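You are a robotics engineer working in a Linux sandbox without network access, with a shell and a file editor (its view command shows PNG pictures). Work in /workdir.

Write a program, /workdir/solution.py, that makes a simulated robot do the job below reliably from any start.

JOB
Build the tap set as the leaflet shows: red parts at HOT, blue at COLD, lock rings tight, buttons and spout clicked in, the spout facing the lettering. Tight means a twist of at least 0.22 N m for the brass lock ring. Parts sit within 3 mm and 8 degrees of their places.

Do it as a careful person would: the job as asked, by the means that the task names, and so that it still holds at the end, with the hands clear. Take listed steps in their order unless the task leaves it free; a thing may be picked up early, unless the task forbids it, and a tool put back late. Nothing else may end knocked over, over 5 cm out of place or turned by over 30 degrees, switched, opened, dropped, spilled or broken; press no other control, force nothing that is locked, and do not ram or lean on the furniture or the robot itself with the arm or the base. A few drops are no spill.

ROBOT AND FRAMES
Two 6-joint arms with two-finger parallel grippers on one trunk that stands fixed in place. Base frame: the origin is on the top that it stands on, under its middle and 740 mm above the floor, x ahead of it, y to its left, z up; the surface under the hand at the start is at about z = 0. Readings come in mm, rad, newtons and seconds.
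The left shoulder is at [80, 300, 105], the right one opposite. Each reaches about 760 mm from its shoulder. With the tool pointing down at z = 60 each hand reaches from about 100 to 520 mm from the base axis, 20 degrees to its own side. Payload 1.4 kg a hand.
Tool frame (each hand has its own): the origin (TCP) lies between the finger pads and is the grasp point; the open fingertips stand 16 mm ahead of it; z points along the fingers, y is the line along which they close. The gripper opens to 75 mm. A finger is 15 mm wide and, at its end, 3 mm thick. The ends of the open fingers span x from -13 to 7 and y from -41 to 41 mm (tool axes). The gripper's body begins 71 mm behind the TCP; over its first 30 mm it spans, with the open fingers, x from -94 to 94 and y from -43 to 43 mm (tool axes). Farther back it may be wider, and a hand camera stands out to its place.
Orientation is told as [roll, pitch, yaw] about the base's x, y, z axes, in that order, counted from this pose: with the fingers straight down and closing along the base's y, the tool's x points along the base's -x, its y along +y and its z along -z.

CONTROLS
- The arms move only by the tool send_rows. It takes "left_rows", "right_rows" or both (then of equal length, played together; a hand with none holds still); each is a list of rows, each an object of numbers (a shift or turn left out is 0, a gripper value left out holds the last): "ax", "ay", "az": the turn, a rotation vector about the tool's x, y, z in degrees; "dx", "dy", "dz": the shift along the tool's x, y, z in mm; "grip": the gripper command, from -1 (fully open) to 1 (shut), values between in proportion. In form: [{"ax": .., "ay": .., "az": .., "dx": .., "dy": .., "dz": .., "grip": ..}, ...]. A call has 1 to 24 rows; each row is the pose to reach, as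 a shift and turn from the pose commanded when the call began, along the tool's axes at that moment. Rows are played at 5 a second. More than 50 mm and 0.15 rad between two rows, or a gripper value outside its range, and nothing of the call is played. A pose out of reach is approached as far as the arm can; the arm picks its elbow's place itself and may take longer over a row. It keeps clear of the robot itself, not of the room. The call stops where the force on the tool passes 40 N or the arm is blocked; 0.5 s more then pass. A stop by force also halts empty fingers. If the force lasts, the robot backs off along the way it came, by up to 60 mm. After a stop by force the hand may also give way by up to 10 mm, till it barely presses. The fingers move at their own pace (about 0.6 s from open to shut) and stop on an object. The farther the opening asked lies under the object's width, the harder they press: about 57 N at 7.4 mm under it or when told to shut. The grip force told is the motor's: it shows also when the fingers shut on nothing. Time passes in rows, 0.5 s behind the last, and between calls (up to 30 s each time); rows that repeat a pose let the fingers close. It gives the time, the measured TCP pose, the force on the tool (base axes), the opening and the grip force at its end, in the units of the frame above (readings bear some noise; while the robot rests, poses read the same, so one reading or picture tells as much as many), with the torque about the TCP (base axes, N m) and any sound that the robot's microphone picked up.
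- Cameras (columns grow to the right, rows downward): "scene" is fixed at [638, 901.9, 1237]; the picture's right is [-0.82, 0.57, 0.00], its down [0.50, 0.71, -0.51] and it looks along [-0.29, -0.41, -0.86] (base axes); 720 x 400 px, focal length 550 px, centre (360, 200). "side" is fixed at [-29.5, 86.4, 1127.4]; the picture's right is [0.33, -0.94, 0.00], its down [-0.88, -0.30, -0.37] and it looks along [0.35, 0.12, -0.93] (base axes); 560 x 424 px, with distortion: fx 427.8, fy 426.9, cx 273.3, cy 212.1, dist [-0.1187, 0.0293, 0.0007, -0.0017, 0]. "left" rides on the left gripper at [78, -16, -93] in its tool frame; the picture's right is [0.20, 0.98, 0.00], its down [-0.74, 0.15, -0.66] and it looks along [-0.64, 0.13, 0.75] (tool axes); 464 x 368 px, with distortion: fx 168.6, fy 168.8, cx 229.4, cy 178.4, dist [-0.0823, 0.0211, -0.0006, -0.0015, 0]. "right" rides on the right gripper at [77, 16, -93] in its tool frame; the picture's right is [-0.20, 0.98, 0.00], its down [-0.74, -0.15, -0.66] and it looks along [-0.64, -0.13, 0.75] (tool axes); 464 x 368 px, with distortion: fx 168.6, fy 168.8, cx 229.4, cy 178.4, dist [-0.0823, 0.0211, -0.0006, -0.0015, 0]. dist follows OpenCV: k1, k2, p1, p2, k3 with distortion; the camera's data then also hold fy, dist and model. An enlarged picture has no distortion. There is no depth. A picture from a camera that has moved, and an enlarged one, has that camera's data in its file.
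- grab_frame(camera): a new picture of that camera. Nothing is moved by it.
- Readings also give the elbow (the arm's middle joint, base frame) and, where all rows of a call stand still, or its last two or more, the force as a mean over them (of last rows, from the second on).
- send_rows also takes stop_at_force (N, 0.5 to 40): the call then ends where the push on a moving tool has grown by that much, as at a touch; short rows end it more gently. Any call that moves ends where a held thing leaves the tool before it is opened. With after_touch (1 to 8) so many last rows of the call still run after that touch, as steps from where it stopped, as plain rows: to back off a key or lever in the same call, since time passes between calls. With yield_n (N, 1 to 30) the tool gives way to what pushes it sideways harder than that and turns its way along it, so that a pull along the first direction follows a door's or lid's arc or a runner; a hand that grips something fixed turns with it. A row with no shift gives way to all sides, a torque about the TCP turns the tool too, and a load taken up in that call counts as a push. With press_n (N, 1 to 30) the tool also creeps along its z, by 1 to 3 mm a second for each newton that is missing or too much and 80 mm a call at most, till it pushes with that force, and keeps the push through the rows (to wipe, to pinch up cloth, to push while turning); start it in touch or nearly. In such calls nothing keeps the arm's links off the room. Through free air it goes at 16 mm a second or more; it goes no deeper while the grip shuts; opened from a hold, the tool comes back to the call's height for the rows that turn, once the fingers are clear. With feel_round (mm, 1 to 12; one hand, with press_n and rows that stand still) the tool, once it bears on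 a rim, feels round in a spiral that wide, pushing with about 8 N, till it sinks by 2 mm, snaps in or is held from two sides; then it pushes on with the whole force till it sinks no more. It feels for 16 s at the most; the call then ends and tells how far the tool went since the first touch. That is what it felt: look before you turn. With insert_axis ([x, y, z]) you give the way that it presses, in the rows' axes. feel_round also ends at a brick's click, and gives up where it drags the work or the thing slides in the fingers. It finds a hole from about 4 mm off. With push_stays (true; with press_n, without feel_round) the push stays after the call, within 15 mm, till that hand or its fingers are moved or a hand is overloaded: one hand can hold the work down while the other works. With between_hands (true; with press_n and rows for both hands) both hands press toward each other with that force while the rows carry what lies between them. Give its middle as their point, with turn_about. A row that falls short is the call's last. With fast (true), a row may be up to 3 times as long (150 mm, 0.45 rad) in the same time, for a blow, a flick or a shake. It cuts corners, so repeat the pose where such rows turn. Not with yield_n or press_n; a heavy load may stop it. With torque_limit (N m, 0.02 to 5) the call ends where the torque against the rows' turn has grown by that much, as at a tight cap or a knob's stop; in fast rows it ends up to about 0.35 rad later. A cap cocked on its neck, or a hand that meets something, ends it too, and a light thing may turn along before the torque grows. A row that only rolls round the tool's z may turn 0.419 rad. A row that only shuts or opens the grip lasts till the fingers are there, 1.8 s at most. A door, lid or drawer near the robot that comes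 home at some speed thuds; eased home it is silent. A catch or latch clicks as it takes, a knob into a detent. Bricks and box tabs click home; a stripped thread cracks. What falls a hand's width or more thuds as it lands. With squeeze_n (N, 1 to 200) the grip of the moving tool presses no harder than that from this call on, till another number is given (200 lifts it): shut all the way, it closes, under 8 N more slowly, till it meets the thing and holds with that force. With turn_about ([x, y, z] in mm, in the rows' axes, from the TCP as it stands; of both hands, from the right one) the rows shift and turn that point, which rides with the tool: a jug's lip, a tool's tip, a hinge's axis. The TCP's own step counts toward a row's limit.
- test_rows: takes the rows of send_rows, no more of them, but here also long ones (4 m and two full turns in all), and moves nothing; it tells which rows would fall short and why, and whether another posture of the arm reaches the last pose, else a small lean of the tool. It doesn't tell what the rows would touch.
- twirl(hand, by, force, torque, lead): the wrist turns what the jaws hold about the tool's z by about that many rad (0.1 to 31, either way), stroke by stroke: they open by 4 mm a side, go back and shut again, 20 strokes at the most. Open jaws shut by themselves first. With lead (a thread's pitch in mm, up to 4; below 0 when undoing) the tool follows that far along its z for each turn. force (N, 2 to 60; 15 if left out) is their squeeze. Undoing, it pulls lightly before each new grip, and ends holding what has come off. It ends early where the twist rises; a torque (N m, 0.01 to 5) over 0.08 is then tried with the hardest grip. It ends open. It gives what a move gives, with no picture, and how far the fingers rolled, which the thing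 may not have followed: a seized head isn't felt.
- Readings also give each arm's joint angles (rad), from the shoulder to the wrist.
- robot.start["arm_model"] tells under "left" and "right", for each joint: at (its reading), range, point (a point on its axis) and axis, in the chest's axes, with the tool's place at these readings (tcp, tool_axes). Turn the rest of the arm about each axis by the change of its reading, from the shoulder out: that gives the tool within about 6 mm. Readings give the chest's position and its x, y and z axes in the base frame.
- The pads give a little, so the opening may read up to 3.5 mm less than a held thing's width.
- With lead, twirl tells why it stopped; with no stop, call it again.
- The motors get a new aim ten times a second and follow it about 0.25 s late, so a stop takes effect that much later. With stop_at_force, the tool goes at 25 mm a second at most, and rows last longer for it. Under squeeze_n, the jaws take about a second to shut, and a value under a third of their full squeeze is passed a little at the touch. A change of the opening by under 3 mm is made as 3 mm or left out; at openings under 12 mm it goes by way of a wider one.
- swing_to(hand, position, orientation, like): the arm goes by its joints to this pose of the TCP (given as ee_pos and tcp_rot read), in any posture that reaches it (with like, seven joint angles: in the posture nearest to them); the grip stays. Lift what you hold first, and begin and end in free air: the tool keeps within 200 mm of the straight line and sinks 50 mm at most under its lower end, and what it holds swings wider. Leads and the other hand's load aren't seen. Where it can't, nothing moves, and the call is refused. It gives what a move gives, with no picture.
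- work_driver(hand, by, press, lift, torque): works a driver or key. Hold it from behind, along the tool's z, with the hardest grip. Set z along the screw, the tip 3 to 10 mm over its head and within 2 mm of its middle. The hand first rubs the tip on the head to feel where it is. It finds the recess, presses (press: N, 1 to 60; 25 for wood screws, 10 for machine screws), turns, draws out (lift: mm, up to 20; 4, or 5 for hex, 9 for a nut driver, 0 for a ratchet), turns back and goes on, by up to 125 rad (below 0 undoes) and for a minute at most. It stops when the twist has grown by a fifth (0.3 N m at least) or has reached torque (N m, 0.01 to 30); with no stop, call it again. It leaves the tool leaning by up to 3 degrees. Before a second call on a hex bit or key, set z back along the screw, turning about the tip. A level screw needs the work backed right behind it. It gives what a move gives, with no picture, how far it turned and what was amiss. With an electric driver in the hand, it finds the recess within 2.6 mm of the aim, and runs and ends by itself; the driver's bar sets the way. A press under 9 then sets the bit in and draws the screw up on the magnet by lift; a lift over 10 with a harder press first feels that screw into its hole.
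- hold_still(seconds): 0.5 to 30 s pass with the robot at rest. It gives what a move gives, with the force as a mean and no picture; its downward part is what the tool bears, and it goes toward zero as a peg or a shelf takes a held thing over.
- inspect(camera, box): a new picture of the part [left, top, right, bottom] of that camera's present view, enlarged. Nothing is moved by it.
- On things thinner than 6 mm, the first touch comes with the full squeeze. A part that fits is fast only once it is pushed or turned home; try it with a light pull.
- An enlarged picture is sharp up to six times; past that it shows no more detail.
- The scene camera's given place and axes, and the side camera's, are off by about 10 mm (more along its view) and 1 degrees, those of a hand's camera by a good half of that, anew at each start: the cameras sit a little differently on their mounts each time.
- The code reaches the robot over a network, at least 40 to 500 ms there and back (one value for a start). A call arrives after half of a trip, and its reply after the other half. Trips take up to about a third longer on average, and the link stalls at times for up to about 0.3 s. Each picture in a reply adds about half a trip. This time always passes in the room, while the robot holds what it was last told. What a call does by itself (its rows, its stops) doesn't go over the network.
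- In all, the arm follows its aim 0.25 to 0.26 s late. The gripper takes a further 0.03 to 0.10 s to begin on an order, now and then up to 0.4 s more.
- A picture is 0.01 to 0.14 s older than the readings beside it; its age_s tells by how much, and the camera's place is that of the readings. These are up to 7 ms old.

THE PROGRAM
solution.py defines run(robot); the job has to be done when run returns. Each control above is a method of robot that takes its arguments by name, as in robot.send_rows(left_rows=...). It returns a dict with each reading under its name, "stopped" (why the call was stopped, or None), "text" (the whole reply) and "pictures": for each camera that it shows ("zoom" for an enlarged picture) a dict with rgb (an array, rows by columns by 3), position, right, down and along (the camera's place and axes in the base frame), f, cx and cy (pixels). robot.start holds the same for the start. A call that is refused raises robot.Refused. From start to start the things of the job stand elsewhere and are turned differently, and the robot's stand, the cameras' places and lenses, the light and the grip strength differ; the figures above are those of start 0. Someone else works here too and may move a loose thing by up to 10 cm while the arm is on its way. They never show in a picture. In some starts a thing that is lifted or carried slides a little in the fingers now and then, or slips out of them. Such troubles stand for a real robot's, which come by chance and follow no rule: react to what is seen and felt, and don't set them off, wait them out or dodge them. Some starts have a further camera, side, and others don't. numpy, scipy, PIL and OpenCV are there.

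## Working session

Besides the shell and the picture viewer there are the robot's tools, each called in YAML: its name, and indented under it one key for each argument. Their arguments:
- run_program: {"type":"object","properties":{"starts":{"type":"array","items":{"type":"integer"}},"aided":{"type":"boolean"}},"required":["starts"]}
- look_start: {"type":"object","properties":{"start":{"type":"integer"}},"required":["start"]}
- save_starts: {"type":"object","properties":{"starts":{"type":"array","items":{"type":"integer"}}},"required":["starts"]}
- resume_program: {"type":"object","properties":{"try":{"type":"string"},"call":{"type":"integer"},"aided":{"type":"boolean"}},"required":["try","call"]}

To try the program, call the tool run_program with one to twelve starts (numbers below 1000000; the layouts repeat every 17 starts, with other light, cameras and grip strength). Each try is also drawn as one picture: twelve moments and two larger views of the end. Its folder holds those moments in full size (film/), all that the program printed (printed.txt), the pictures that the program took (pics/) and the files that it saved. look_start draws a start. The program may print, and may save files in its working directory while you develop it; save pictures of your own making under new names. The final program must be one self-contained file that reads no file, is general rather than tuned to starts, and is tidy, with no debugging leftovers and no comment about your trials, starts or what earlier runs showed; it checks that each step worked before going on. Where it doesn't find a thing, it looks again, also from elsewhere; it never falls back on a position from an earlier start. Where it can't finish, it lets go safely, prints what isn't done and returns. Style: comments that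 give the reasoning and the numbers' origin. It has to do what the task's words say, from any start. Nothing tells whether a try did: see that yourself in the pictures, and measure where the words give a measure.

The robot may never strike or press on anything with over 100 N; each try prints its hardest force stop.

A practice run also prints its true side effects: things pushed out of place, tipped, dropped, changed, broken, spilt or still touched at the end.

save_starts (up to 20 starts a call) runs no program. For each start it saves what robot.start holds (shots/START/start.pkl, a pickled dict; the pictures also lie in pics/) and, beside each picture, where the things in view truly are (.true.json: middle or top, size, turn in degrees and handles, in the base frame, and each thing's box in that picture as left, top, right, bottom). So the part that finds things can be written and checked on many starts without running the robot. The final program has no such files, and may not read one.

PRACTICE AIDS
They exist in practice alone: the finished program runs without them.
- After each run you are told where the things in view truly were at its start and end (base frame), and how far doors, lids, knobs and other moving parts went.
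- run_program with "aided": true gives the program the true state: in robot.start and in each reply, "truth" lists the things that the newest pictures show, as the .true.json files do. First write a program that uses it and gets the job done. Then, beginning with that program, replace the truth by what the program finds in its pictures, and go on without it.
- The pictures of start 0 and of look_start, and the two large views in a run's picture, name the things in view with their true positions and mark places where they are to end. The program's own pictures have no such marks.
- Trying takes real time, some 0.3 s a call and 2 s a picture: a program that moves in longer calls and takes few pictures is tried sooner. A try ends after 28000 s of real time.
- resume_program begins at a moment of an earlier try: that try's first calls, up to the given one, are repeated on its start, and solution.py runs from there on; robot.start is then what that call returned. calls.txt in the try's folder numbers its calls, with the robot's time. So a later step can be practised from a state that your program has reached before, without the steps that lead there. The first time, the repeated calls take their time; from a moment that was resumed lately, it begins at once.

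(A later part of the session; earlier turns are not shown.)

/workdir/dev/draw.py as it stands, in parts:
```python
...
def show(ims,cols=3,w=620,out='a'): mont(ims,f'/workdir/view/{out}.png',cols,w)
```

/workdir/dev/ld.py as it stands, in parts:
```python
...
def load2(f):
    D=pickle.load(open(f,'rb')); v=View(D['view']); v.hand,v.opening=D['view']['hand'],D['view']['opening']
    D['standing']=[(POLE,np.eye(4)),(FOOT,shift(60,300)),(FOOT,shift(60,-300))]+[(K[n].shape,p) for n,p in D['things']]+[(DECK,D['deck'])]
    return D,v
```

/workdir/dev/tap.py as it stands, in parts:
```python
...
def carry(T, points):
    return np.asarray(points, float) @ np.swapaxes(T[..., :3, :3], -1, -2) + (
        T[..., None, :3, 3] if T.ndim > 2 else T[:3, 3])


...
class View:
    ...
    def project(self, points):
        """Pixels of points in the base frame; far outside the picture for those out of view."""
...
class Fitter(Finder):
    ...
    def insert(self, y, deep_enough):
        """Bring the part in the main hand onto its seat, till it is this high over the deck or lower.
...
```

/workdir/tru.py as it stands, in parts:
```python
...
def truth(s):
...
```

```bash
cd /workdir && cat src/i_work.py; cat dev/devlog.py dev/build.py dev/ed.py dev/cmp.py tru.py
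```

```text
# ----------------------------------------------------------------------------------------------
# The work
# ----------------------------------------------------------------------------------------------

FULL_GRIP = 200


class Fitter(Finder):

    # -- taking and setting down

    def pinpoint(self, arm, thing, span=14, tilt=1.0):
        """A thing's pose as this arm's camera sees it from close by. Moves are aimed at this pose, so the
        calibration's remaining errors drop out."""
        view = zoom_on(arm, thing.shape, thing.pose, span)
        about = shift(*thing.middle)
        yaws = {0: [0], 90: np.arange(-40, 45, 10)}.get(thing.kind.period, [-8, -4, 0, 4, 8])
        guesses = about @ turn('z', yaws) @ inv(about) @ thing.pose
        fit = best_fit(thing.shape, guesses, grid((span, 1), (span, 1), (0, 1)), view, [3, 3, 3, tilt, tilt, 5], others=self.around(thing))
        self.note('seen', thing, view, fit)
        if fit.quality < GOOD_FIT:
            raise Trouble('the %s is not where it was' % thing.kind.name)
        return fit.pose

    def around(self, thing):
        return [(shape, pose) for shape, pose in self.standing(thing) if norm(carry(pose, shape.middle) - thing.middle) < shape.radius + 120]

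    def look_in_hand(self, arm):
        """Measure how the part sits in the fingers: it may have slid along the pads or turned between them."""
        thing = arm.load
        if arm.opening < thing.kind.grips[1].min() - 4:
            raise Trouble('the %s is not in the fingers' % thing.kind.name)
        view = zoom_on(arm, thing.shape, arm.pose @ arm.held, 8)
        pinch = shift(z=TIP / 2)
        to_part = lever(inv(pinch) @ arm.held)
        slack = inv(to_part @ np.diag([3, 0.7, 3, 1.5, 5, 3]) ** 2 @ to_part.T)
        for pitches, span in (([0], 3), (np.arange(-30, 31, 5), 12)):
            guesses = view.hand @ pinch @ turn('y', pitches) @ inv(pinch) @ arm.held
            fit = best_fit(thing.shape, guesses, grid((span, 1), (0, 1), (span, 1)) @ view.hand[:3, :3].T, view, slack)
            if fit.quality > GOOD_FIT + 0.08:
                break
        self.note('held', thing, view, fit)
        if fit.quality < GOOD_FIT:
            raise Trouble('the %s is not seen in the fingers' % thing.kind.name)
        arm.held = inv(view.hand) @ fit.pose

    def close_on(self, arm, thing, seen, number):
        """From close by, go to a grip on a thing at the pose where it was seen, and shut the fingers."""
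        grip, width = (values[number] for values in thing.kind.grips[:2])
        goal = seen @ grip
        arm.settle(goal @ shift(z=-HOVER + 10), 1.5, 2)
        arm.reach(goal)
        if norm(gap(goal, arm.pose)[:3]) > 4:
            raise Trouble('the fingers met something on their way to the %s' % thing.kind.name)
        arm.held = inv(arm.pose) @ seen
        arm.held[1, 3] = inv(grip)[1, 3]      # the fingers draw it to their middle
        arm.set_grip(0, squeeze_n=FULL_GRIP)
        if not width - 4 < arm.opening < width + 2.5:      # the pads give by up to 3.5 mm
            raise Trouble('the fingers shut to %.0f mm on the %s' % (arm.opening, thing.kind.name))
        arm.load = thing

    def go_over(self, arm, thing, number):
        """Bring the open fingers to a grip's doorstep, and look."""
        grip, width = (values[number] for values in thing.kind.grips[:2])
        arm.set_grip(opening_for(width))
        self.travel(arm, thing.pose @ grip @ shift(z=-HOVER))
        self.doubted = thing
        return self.pinpoint(arm, thing, tilt=1.0 if thing.kind is not SPOUT else 3.0)

    def take(self, arm, thing, number):
        """Take a part and lift it. False if it turns out to lie so differently that the grip needs thinking over."""
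        seen = self.go_over(arm, thing, number)
        change = gap(thing.pose, seen)
        self.update(thing, seen)
        if norm(change[:3]) > 9 or norm(change[3:]) > 7:
            return False
        self.close_on(arm, thing, seen, number)
        arm.glide(line(arm.pose, raised(arm, arm.pose), 7.0))
        self.look_in_hand(arm)
        return True

    def let_go(self, arm, back=25.0):
        """Open the fingers with no strain left in the arm, and draw them back."""
        thing = arm.load
        arm.glide([arm.pose])
        thing.pose, arm.load = arm.pose @ arm.held, None
        arm.set_grip(opening_for(arm.opening))
        arm.glide(line(arm.pose, arm.pose @ shift(z=-back), 9.0))

    def set_down(self, arm, pose):
        """Set the part in the fingers on the table. The table is felt for, since its height is known to 4 mm only."""
        thing = arm.load
        self.travel(arm, shift(z=LIFT) @ pose @ inv(arm.held))
        self.look_in_hand(arm)
        arm.reach(shift(z=8) @ pose @ inv(arm.held), 2.0)
        self.lower(arm, pose, -8.0, 3.0)
        self.let_go(arm, HOVER)
        thing.pose = thing.kind.grounded(thing.pose)

    def lower(self, arm, frame, bottom, stride=6.0):
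        """Lower the part in the fingers over the frame, a stride at a time, which presses with some 4 N at
        most. Returns its height over the frame when it has reached the bottom or stopped sinking."""
        height = self.height_in(arm, frame)
        while height > bottom + 0.7:
            before = height
            arm.glide(shift(z=np.linspace(height, max(height - stride, bottom), 3)[1:]) @ frame @ inv(arm.held), push=[0, 1.5])
            height = self.height_in(arm, frame)
            if before - height < 0.8:
                break
        return height

    @staticmethod
    def height_in(arm, frame):
        return (arm.pose @ arm.held)[2, 3] - frame[2, 3]

    def fetch(self, kind, y):
        """Get a part of this kind into the main hand with a grip that can fit it. A part that lies too far,
        on its side or hemmed in is first moved, by either hand, to where it lies better."""
        for _ in range(8):
            thing = self.loose(kind)
            number = self.direct_grip(thing, y)
            if number is not None:
                if self.take(self.main, thing, number):
                    return
            else:
                arm, number, pose = self.better_place(thing)
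                if self.take(arm, thing, number):
                    self.set_down(arm, pose)
        raise Trouble('no grip on the %s lets it be fitted' % kind.name)

    # -- fitting

    def look_at_seat(self, y):
        """A seat's frame as the main arm's camera sees it, from the deck and what is fitted there."""
        arm, seat = self.main, self.deck @ shift(y=y)
        shape = sum((thing.shape.moved(inv(seat) @ thing.pose) for thing in self.things if thing.fitted and abs(gap(seat, thing.pose)[1]) < 50),
                    DECK.moved(shift(y=-y)))
        view = arm.zoom(box_round(arm.lens(), carry(seat, [*grid((58, 58), (45, 45), (0, 1)), (0, 0, 68)]), 2))
        others = [(arm.load.shape, arm.pose @ arm.held)] if arm.load else []
        others += [(thing.shape, thing.pose) for thing in self.things if thing.fitted and abs(gap(seat, thing.pose)[1]) > 50]
        fit = Fit(shape, seat, [view], [2, 2, 1.5, 0.4, 0.4, 0.4], (2.5, 1.5, 0.8, 0.4, 0.2), others)
        self.note('seat', Thing(Kind('seat', shape, 0), seat), view, fit)
        if fit.quality < GOOD_FIT:
            raise Trouble('the seat is not seen clearly')
        return fit.pose

    def insert(self, y, deep_enough):
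        """Bring the part in the main hand onto its seat, till it is this high over the deck or lower.
        Returns the frame of the seat, turned as the part is."""
        arm, kind = self.main, self.main.load.kind
        for attempt in range(4):
            costs = self.seat_costs(kind, y, inv(arm.held)[None], opening_for(arm.opening), self.heights(arm))[0]
            if not np.isfinite(costs.min()):
                raise Trouble('the %s sits too badly in the fingers to be fitted' % kind.name)
            turned = kind.turns[costs.argmin()]
            over = self.deck @ shift(y=y, z=kind.over) @ turned @ inv(arm.held)
            if norm(gap(arm.pose, over)[:3]) > 15:
                self.travel(arm, over)
            arm.settle(over, 1.5, 2)
            self.look_in_hand(arm)
            frame = self.look_at_seat(y) @ turned
            arm.reach(shift(z=kind.over - 4) @ frame @ inv(arm.held), 0.6)
            for radius in (1.5, 2.5, 3.5, None):
                height = self.lower(arm, frame, kind.home - 2)
                self.log('low', gap(frame, arm.pose @ arm.held))
                if height < deep_enough:
                    return frame
                if radius:
                    self.wiggle(frame, height, radius)
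            arm.glide(line(arm.pose, shift(z=kind.over - height) @ arm.pose, 7.0))
        raise Trouble('the %s does not go onto its seat' % kind.name)

    def wiggle(self, frame, height, radius):
        """Rub the part round on what it has caught on, with a light push, so that a chamfer leads it in."""
        arm, k = self.main, np.arange(1, 21)
        swell = np.minimum(np.minimum(k, 20 - k) / 4, 1)
        rounds = shift(radius * swell * np.cos(k * np.pi / 4), radius * swell * np.sin(k * np.pi / 4), height - 1)
        twists = turn('z', (arm.load.kind is HANDLE) * 2.5 * radius * swell * np.sin(k * np.pi / 3))
        arm.glide(frame @ rounds @ twists @ inv(arm.held), push=3.0)

    def press(self, frame, forces):
        """Push the part in the fingers straight down its seat, harder and harder, till it clicks."""
        arm = self.main
        tool = arm.pose
        for force in forces:
            if 'snap' in self.link.sounds:
                break
            arm.glide([tool] * 2, push=[force - 2, force], point=frame[:3, 3])
            self.log('press', force, self.link.readings[arm.name + '_ft_force'], gap(frame, arm.pose @ arm.held))
        if 'snap' not in self.link.sounds:
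            raise Trouble('the %s does not click in' % arm.load.kind.name)

    def confirm(self, thing, y, home):
        """Check that a part that has been let go sits at its place, within 2 mm and 5 degrees."""
        seen = self.pinpoint(self.main, thing, 4)
        thing.pose = seen
        frames = shift(z=home) @ self.look_at_seat(y) @ (thing.kind.turns if thing.kind is not SPOUT else np.eye(4)[None])
        errors = gap(frames, seen)
        best = norm(errors[:, 3:], axis=1).argmin()
        self.log('confirm', errors[best])
        if norm(errors[best, :2]) > 2.8 or abs(errors[best, 2]) > 2.5 or norm(errors[best, 3:5 + bool(thing.kind.period)]) > 6:
            raise Trouble('the %s does not sit at its place' % thing.kind.name)
        thing.pose, thing.fitted = self.deck @ shift(y=y, z=home) @ thing.kind.turns[best], True

    def fit_plain(self, kind, y):
        self.fetch(kind, y)
        thing = self.main.load
        self.insert(y, kind.home + 3)
        self.let_go(self.main)
        self.confirm(thing, y, kind.home)

    def fit_button(self, kind, y):
        self.fetch(kind, y)
        thing, self.link.sounds = self.main.load, ''
        self.press(self.insert(y, kind.home + 4.5), (6, 10, 14, 19, 25))
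        self.let_go(self.main)
        self.confirm(thing, y, kind.home)

    def fit_ring(self, kind, y):
        self.fetch(kind, y)
        thing = self.main.load
        frame = self.insert(y, kind.home + 3)
        self.let_go(self.main, 4.0)
        self.tighten(thing, frame)
        self.main.reach(self.main.pose @ shift(z=-25), 2.0)
        self.confirm(thing, y, RING_TIGHT)

    def tighten(self, ring, seat):
        """Screw a ring down in strokes about its own axis, then draw it tight by the wrist's torque."""
        arm = self.main
        facings = heading(seat[:3, 3] - arm.base) + np.arange(64, -65, -8)      # clockwise from above
        tools = tool_at(np.tile(carry(seat, [0, 0, RING.home + 2 + TIP]), (len(facings), 1)), facings)
        free = np.isfinite(self.pose_costs(arm, tools, 50, self.heights(arm, ring)))
        stroke = max(np.split(np.arange(len(tools)), np.flatnonzero(np.diff(free)) + 1), key=lambda run: free[run].sum())
        if free[stroke].sum() < 4:
            raise Trouble('there is no room to turn the lock ring')
        tools, turned = tools[stroke], 0.0
        arm.set_grip(50)
        for _ in range(int(6 * 360 / (8 * len(tools) - 8))):      # the thread has a little over three turns
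            sunk = shift(z=-min(turned / 360 * 1.5, RING.home - RING_TIGHT))      # its pitch is 1.5 mm
            about = shift(*seat[:3, 3])
            back = wrap(heading(-tools[0, :3, 0]) - heading(-arm.pose[:3, 0]))
            arm.follow(about @ turn('z', np.linspace(-back, 0, int(abs(back) / 8) + 2)[1:]) @ inv(about) @ sunk @ tools[0], 0)
            arm.reach(sunk @ tools[0], 1.5)
            arm.set_grip(0, squeeze_n=22)      # with this squeeze the pads slip before the thread is strained
            try:
                arm.glide(sunk @ tools[1:], push=2.0, torque_limit=0.2)
                turned += 8 * len(tools) - 8
                self.log('stroke', turned, self.link.readings[arm.name + '_torque'], arm.opening)
            except Stopped:
                self.log('stroke stopped', turned, self.link.readings[arm.name + '_torque'])
                arm.set_grip(50)
                arm.reach(sunk @ tools[len(tools) // 3], 1.0)
                if self.draw_tight(sunk @ tools[len(tools) // 3]):
                    ring.pose = seat @ shift(z=RING_TIGHT)
                    return
            arm.set_grip(50)
        raise Trouble('the lock ring does not get tight')

    def draw_tight(self, tool):
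        """With the full grip, turn on by small steps till the twist is twice what is asked for, which leaves
        room for the wrist's friction of up to 0.1 N m in the reading."""
        arm, tight = self.main, False
        arm.set_grip(0, squeeze_n=FULL_GRIP)
        for degrees in np.arange(2, 31, 2):
            arm.glide([tool @ turn('z', degrees)])
            twist = self.link.readings[arm.name + '_torque'][2]
            self.log('tight', degrees, twist)
            tight = twist > 2 * TIGHT
            if tight:
                break
        arm.glide([arm.pose])
        arm.set_grip(50)
        return tight

    def fit_spout(self, kind, y):
        """The spout is first stood in its seat, facing any way. It is then taken from above, turned to the
        lettering and pushed home right over its spigot."""
        arm = self.main
        self.fetch(kind, y)
        spout, self.link.sounds = arm.load, ''
        self.insert(y, SEAT_HEIGHT - 7)
        self.let_go(arm, HOVER)
        grips, widths, _ = kind.grips
        for _ in range(4):
            seat = self.deck @ shift(z=spout.pose[2, 3] - DECK_HEIGHT)
            yaw = heading((inv(seat) @ spout.pose)[:3, 0])
            costs = self.grip_costs(arm, spout) + 0.8 * norm(grips[:, :2, 3], axis=1)
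            order = np.argsort(costs)[:min(np.isfinite(costs).sum(), 60)]
            if not len(order):
                raise Trouble('the spout cannot be taken on its seat')
            yaws = np.linspace(yaw, 0, int(abs(yaw) / 6) + 2)
            tools = (seat @ turn('z', yaws) @ grips[order, None]).reshape(-1, 4, 4)
            ways = self.pose_costs(arm, tools, opening_for(widths[0]), self.heights(arm, spout), (0, HOVER)).reshape(len(order), -1)
            steps = np.cumprod(np.isfinite(ways), axis=1).sum(axis=1)
            best = np.argmin(costs[order] + 100 * (len(yaws) - steps))
            seen = self.go_over(arm, spout, order[best])
            spout.pose = seen
            self.close_on(arm, spout, seen, order[best])
            self.look_in_hand(arm)
            frame = self.look_at_seat(y)
            height = self.height_in(arm, frame)
            arm.glide(frame @ shift(z=height) @ turn('z', yaws[:steps[best]]) @ inv(arm.held))
            if steps[best] == len(yaws):
                arm.reach(frame @ shift(z=height) @ inv(arm.held))
                self.press(frame, (8, 13, 18, 23, 28, 33))
                self.let_go(arm, HOVER)
                return self.confirm(spout, y, kind.home)
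            self.let_go(arm, HOVER)
        raise Trouble('the spout cannot be turned to the lettering')


TIGHT, RING_TIGHT = 0.22, 4.5      # N m, as the job asks; mm of a tight ring over the deck
import sys,pickle,time,traceback,copy; sys.path.insert(0,'/workdir/dev')
import draw
from tap import *
KIND={'red valve':RED_VALVE,'blue valve':BLUE_VALVE,'silver bell cover':BELL,'gold cross handle':HANDLE,'gold spout collar':COLLAR,'brass lock ring':RING,'red button':RED_BUTTON,'blue button':BLUE_BUTTON,'silver spout':SPOUT,'valve block':BLOCK,'tap set leaflet':LEAFLET}
LOG=open('log.txt','w',buffering=1)
def fmt(v): return np.array2string(np.array(v,float),precision=2,suppress_small=True,max_line_width=300) if isinstance(v,np.ndarray) or isinstance(v,list) and v and not isinstance(v[0],str) else '%.2f'%v if isinstance(v,(float,np.floating)) else str(v)
def pack(v): return dict(rgb=v.rgb,f=v.focal[0],fy=v.focal[1],cx=v.centre[0],cy=v.centre[1],dist=v.dist,position=v.pose[:3,3],right=v.pose[:3,0],down=v.pose[:3,1],along=v.pose[:3,2],hand=v.hand,opening=v.opening,arm=v.arm.name)
class Dev:
    n=0
    def log(s,*v): print('%4.0f'%s.link.readings['clock'],*map(fmt,v),file=LOG)
    def note(s,tag,thing,view,fit,*more):
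        Dev.n+=1; D=dict(tag=tag,deck=s.deck,things=[(t.kind.name,t.pose) for t in s.things])
        if fit is None:
            D.update(view=pack(thing),more=view if tag=='seed' else view and view[:1]); s.log('#%d'%Dev.n,tag,thing.arm.name,thing.eye.round(),'cpu %.0f'%time.process_time())
        else:
            ref=view.hand@view.arm.held if tag=='held' else thing.pose
            s.log('#%d'%Dev.n,tag,thing.kind.name,fit.quality,*more,fit.pose[:3,3].round() if tag=='try' else gap(ref,fit.pose),*([(inv(view.hand)@fit.pose)[:3,3]] if tag=='held' else []))
            D.update(view=pack(view),name=thing.kind.name,pose=fit.pose,guess=ref,q=fit.quality,more=more)
            cv2.imwrite(f'{Dev.n:03d}_{tag}.jpg',draw.overlay(view,[(thing.shape,fit.pose)],k=1)[::-1,::-1])
        pickle.dump(D,open(f'{Dev.n:03d}.pkl','wb'))
_call=Link.call
def call(self,control,**kw):
    r=_call(self,control,**kw)
    if control not in ('inspect','grab_frame'):
        odd={k:v for k,v in r.items() if (not k.startswith(('left','right','chest','clock','text','pictures','truth','stopped in')) or 'reach' in k) and v is not None}
        if odd: print('%4.0f'%r.get('clock',0),'>>',control,str(odd)[:400],file=LOG)
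    return r
Link.call=call
MOV=open('moves.txt','w',buffering=1)
_play=Arm.play
def play(self,goals,rest=0,**o):
    want=goals[-1]
    try: _play(self,goals,rest,**o)
    finally:
        R=self.link.readings
        print('%4.0f'%R['clock'],self.name[0],sys._getframe(2).f_code.co_name,sys._getframe(3).f_code.co_name,len(goals),'at',fmt(self.pose[:3,3].round(1)),'q',fmt(self.joints(self.read).round()),'cmd-read',fmt(self.joints(want)-self.joints(self.read)),'F',fmt(R[self.name+'_ft_force']),file=MOV)
Arm.play=play
def guarded(f):
    def g(robot):
        try: f(robot)
        except BaseException: traceback.print_exc(file=LOG); print('CRASH')
    return g
import glob
open('/workdir/dev/tap.py','w').write('\n\n'.join(open(f).read() for f in sorted(glob.glob('/workdir/src/*.py'))))
def sub(f,a,b,n=1):
    f='/workdir/src/'+f; s=open(f).read(); assert s.count(a)>=1,(f,a); open(f,'w').write(s.replace(a,b) if n==0 else s.replace(a,b,n))
def between(f,a,b,new):
    f='/workdir/src/'+f; s=open(f).read(); i=s.index(a); j=s.index(b,i) if b else len(s); open(f,'w').write(s[:i]+new+s[j:])
import sys,pickle,glob,re; sys.path.insert(0,'/workdir/dev'); sys.path.insert(0,'/workdir')
from ld import *
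from tru import truth
N={'red valve':RED_VALVE,'blue valve':BLUE_VALVE,'silver bell cover':BELL,'gold cross handle':HANDLE,'gold spout collar':COLLAR,'brass lock ring':RING,'red button':RED_BUTTON,'blue button':BLUE_BUTTON,'silver spout':SPOUT,'valve block':BLOCK,'tap set leaflet':LEAFLET}
for d in sorted(glob.glob(f'/workdir/runs/{sys.argv[1]}_*'),key=lambda d:int(d.split('start')[-1])):
    s=int(d.split('start')[-1]); log=open(d+'/log.txt').read()
    try: deck,F=pickle.load(open(d+'/found.pkl','rb'))
    except FileNotFoundError: print(s,'NO RESULT',log[-300:]); continue
    out=[]; 
    for t in truth(s%17):
        k=N[t['name']]; c=[carry(p,k.shape.middle)-t['centre'] for n,p in F if n==k.name]
        e=min(c,key=norm) if c else None
        if e is None or norm(e)>4 or k is SPOUT: out.append(f"{k.name} {None if e is None else e.round()}")
    print(s,'scans',log.count(' scan '),'seeds',log.count(' seed '),'; '.join(out),'| q',*[m for m in re.findall(r'try (\w+)[a-z ]* (\S+) (\S+) .*\n.*FOUND',log) if float(m[1])<.5 or float(m[2])<.65 or m[0]=='spout'],'| wrong',*[m for m in re.findall(r'try (\w+)[a-z ]* (\S+) (\S+) .*\n(?!.*FOUND)',log) if float(m[1])>.35 and float(m[2])>.2])
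import json,glob,pickle
def truth(s):
    out=[]
    for c in ['scene','side','left','right']:
        try: t=json.load(open(f'/workdir/shots/{s}/pics/000_{c}.true.json'))['things']
        except FileNotFoundError: continue
        for x in t:
            if not any(y['name']==x['name'] and y['centre']==x['centre'] for y in out): out.append(x)
    return sorted(out,key=lambda x:x['name'])
```

```bash
cd /workdir && python3 - <<'E'
from tru import truth
for s in (0,5,7,11,15):
    print(s,'; '.join(f"{t['name'].split()[-1] if 'valve' not in t['name'] and 'button' not in t['name'] else t['name']} {[round(v) for v in t['centre']]}" for t in truth(s)))
E
ls runs/025_start5 | head -50; cat dev/ld.py dev/draw.py dev/mont.py; tail -30 runs/025_start5/log.txt
```

```text
0 blue button [121, 122, 6]; blue valve [121, 463, 38]; ring [361, 613, 8]; ring [233, 543, 8]; handle [221, -167, 11]; handle [223, -69, 11]; collar [613, 480, 7]; red button [118, 378, 6]; red valve [408, 296, 38]; cover [196, 299, 19]; cover [314, -90, 19]; spout [406, 413, 14]; leaflet [560, 102, 133]; valve block [294, 455, 13]
5 blue button [266, -226, 6]; blue valve [272, -299, 38]; ring [121, 89, 8]; ring [292, 103, 8]; handle [427, -686, 11]; handle [119, -426, 11]; collar [491, 47, 7]; red button [209, -193, 6]; red valve [218, -254, 38]; cover [461, -582, 19]; cover [295, -681, 19]; spout [361, -78, 72]; leaflet [609, -268, 133]; valve block [304, -27, 13]
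7 blue button [172, -178, 6]; blue valve [406, -97, 38]; ring [136, 197, 8]; ring [264, 146, 8]; handle [334, -548, 11]; handle [173, -558, 11]; collar [458, 190, 7]; red button [234, -130, 6]; red valve [66, 52, 38]; cover [126, -414, 19]; cover [307, -425, 19]; spout [435, 53, 31]; leaflet [578, -172, 133]; valve block [344, 55, 13]
11 blue button [268, -322, 6]; blue valve [191, -16, 38]; ring [111, 47, 8]; ring [356, 40, 8]; handle [502, -705, 11]; handle [135, -414, 11]; collar [205, 70, 7]; red button [175, -174, 6]; red valve [133, -234, 38]; cover [183, -586, 19]; cover [522, -559, 19]; spout [441, -70, 27]; leaflet [623, -239, 133]; valve block [356, -66, 13]
15 blue button [159, -238, 6]; blue valve [9, -122, 38]; ring [-19, 207, 8]; ring [162, 180, 8]; handle [87, -626, 11]; handle [322, -260, 11]; collar [378, 91, 7]; red button [122, -127, 6]; red valve [218, 205, 38]; cover [217, -433, 19]; cover [244, -559, 19]; spout [262, -9, 72]; leaflet [518, -198, 133]; valve block [199, 33, 13]
001.pkl
001_deck.jpg
002.pkl
002_deck.jpg
003.pkl
003_deck.jpg
004.pkl
004_deck.jpg
005.pkl
005_deck.jpg
006.pkl
006_deck.jpg
007.pkl
007_deck.jpg
008.pkl
008_deck.jpg
009.pkl
009_deck.jpg
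010.pkl
010_deck.jpg
011.pkl
011_deck.jpg
012.pkl
012_deck.jpg
013.pkl
013_deck.jpg
014.pkl
014_deck.jpg
015.pkl
015_deck.jpg
016.pkl
016_deck.jpg
017.pkl
017_deck.jpg
018.pkl
019.pkl
019_try.jpg
020.pkl
020_try.jpg
021.pkl
022.pkl
022_try.jpg
023.pkl
024.pkl
024_try.jpg
025.pkl
026.pkl
026_try.jpg
027.pkl
028.pkl
import sys,pickle,glob; sys.path.insert(0,'/workdir/dev'); sys.path.insert(0,'/workdir')
from draw import *
def load(f):
    tag,name,pose,q,rgb,focal,centre,cam,hand,op=pickle.load(open(f,'rb'))
    v=View(dict(rgb=rgb,f=focal[0],fy=focal[1],cx=centre[0],cy=centre[1],position=cam[:3,3],right=cam[:3,0],down=cam[:3,1],along=cam[:3,2])); v.hand,v.opening=hand,op
    return tag,name,pose,q,v
K={k.name:k for k in (RED_VALVE,BLUE_VALVE,RING,BELL,HANDLE,RED_BUTTON,BLUE_BUTTON,COLLAR,SPOUT,BLOCK)}
K['leaflet']=LEAFLET
def load2(f):
    D=pickle.load(open(f,'rb')); v=View(D['view']); v.hand,v.opening=D['view']['hand'],D['view']['opening']
    D['standing']=[(POLE,np.eye(4)),(FOOT,shift(60,300)),(FOOT,shift(60,-300))]+[(K[n].shape,p) for n,p in D['things']]+[(DECK,D['deck'])]
    return D,v
import sys; sys.path.insert(0,'/workdir/dev')
from tap import *
from mont import mont
np.set_printoptions(suppress=True,linewidth=200,precision=2)
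def overlay(view,items,k=2,gamma=0.8,crop=None,own=True):
    """items: (shape,pose) list"""
    im=((view.rgb[...,::-1]/255.)**gamma*255).astype(np.uint8); im=cv2.resize(im,None,fx=k,fy=k,interpolation=cv2.INTER_CUBIC)
    allp=[]
    for shape,pose in items:
        n,a=shape.edges(carry(inv(pose),view.eye),max(3.0/view.scale(carry(pose,shape.middle)),0.2))
        P=carry(pose,shape.marks(n,a)[0]); P=P[in_sight(view,P,[o for o in items if o[0] is not shape or o[1] is not pose]+(view.own() if own else []))]
        U=(view.project(P)+0.5)*k-0.5; allp.append(U)
        for u in U: cv2.circle(im,(int(u[0]*16),int(u[1]*16)),10,(0,255,0),-1,cv2.LINE_AA,4)
    if crop and sum(map(len,allp)):
        U=np.vstack(allp); c=(U.min(0)+U.max(0))/2; h=(U.max(0)-U.min(0)).max()*0.5*crop
        im=cv2.getRectSubPix(im,(int(2*h),int(2*h)),tuple(map(float,c)))
    return im
def show(ims,cols=3,w=620,out='a'): mont(ims,f'/workdir/view/{out}.png',cols,w)
import sys,cv2,numpy as np,os
def mont(files,out,cols=3,w=464,flip=False,label=True):
    ims=[]
    for f in files:
        im=cv2.imread(f) if isinstance(f,str) else f
        if flip: im=im[::-1,::-1].copy()
        im=cv2.resize(im,(w,int(im.shape[0]*w/im.shape[1])),interpolation=cv2.INTER_AREA if im.shape[1]>w else cv2.INTER_CUBIC)
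        if label and isinstance(f,str): cv2.putText(im,os.path.basename(f)[:-4],(3,12),0,0.42,(0,255,255),1)
        ims.append(im)
    H=max(i.shape[0] for i in ims)
    ims=[np.pad(i,((0,H-i.shape[0]),(0,0),(0,0))) for i in ims]
    while len(ims)%cols: ims.append(ims[0]*0)
    cv2.imwrite(out,np.vstack([np.hstack(ims[i:i+cols]) for i in range(0,len(ims),cols)]))
if __name__=='__main__':
    a=sys.argv[1:]; flip=a[0]=='-f'
    if flip: a=a[1:]
    mont(a[2:],'/workdir/view/a.png',int(a[0]),int(a[1]),flip)
 126 #40 try bell cover 0.02 1.00 0.33 [  -6. -208.    2.]
 142 #41 scan right [ 279. -438.  263.] cpu 23
 142 #42 seed right [ 279. -438.  263.] cpu 23
 142 #43 try cross handle 0.55 0.86 1.00 [ 122. -424.    5.]
 142 FOUND cross handle [ 119.24 -423.44   11.36]
 142 #44 seed right [ 279. -438.  263.] cpu 23
 142 #45 try cross handle 0.53 0.96 1.00 [ 424. -681.    2.]
 142 FOUND cross handle [ 424.51 -682.48   11.42]
 142 #46 seed right [ 279. -438.  263.] cpu 24
 142 #47 try bell cover 0.60 1.00 1.00 [ 461. -582.   -3.]
 142 FOUND bell cover [ 458.22 -579.86   19.91]
 142 #48 seed right [ 279. -438.  263.] cpu 24
 142 #49 try bell cover 0.08 1.00 0.33 [ -36. -424.    2.]
 142 #50 seed right [ 279. -438.  263.] cpu 24
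 142 #51 try bell cover 0.02 1.00 0.44 [  56. -396.   -4.]
 142 #52 seed right [ 279. -438.  263.] cpu 24
 142 #53 try bell cover 0.55 1.00 1.00 [ 295. -680.   -2.]
 142 FOUND bell cover [ 294.46 -677.75   19.58]
 142 #54 seed right [ 279. -438.  263.] cpu 24
 148 #55 scan right [ 315. -285.  310.] cpu 25
 148 #56 seed right [ 315. -285.  310.] cpu 25
 148 #57 try red valve 0.62 0.64 1.00 [ 218. -251.    1.]
 148 FOUND red valve [ 218.08 -250.67   38.07]
 148 #58 seed right [ 315. -285.  310.] cpu 26
 148 #59 try blue button 0.60 0.97 1.00 [ 266. -223.    1.]
 148 FOUND blue button [ 266.47 -222.55    6.38]
 148 #60 seed right [ 315. -285.  310.] cpu 26
 148 #61 try blue valve 0.62 0.38 0.70 [ 273. -296.    1.]
 148 FOUND blue valve [ 272.62 -295.81   38.05]
 148 END [] 26.15
```

```bash
cd /workdir && python3 - <<'E'
from tru import truth
print({s:[round(t['centre'][2]) for t in truth(s) if t['name'] in('red valve','blue valve')] for s in range(17)})
import sys; sys.path.insert(0,'dev')
from ld import *
ims=[]
for f in ['runs/025_start5/003.pkl','runs/025_start5/008.pkl','runs/025_start2/003.pkl','runs/025_start15/004.pkl']:
    D,v=load2(f)
    g=np.stack(np.meshgrid(np.arange(60,-65,-.5),np.arange(170,-170,-.5),[0],indexing='ij'),-1)[:,:,0]
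    px=v.project(carry(D['pose'],g.reshape(-1,3))).reshape(g.shape[:2]+(2,)).astype(np.float32)
    ims.append(cv2.remap(v.rgb[...,::-1],px,None,cv2.INTER_LINEAR))
show(ims,2,680)
E
```

```text
{0: [38, 38], 1: [38, 38], 2: [38, 38], 3: [38, 38], 4: [38, 38], 5: [38, 38], 6: [38, 38], 7: [38, 38], 8: [38, 38], 9: [38, 38], 10: [38, 38], 11: [38, 38], 12: [38, 38], 13: [38, 38], 14: [38, 38], 15: [38, 38], 16: [38, 38]}
```

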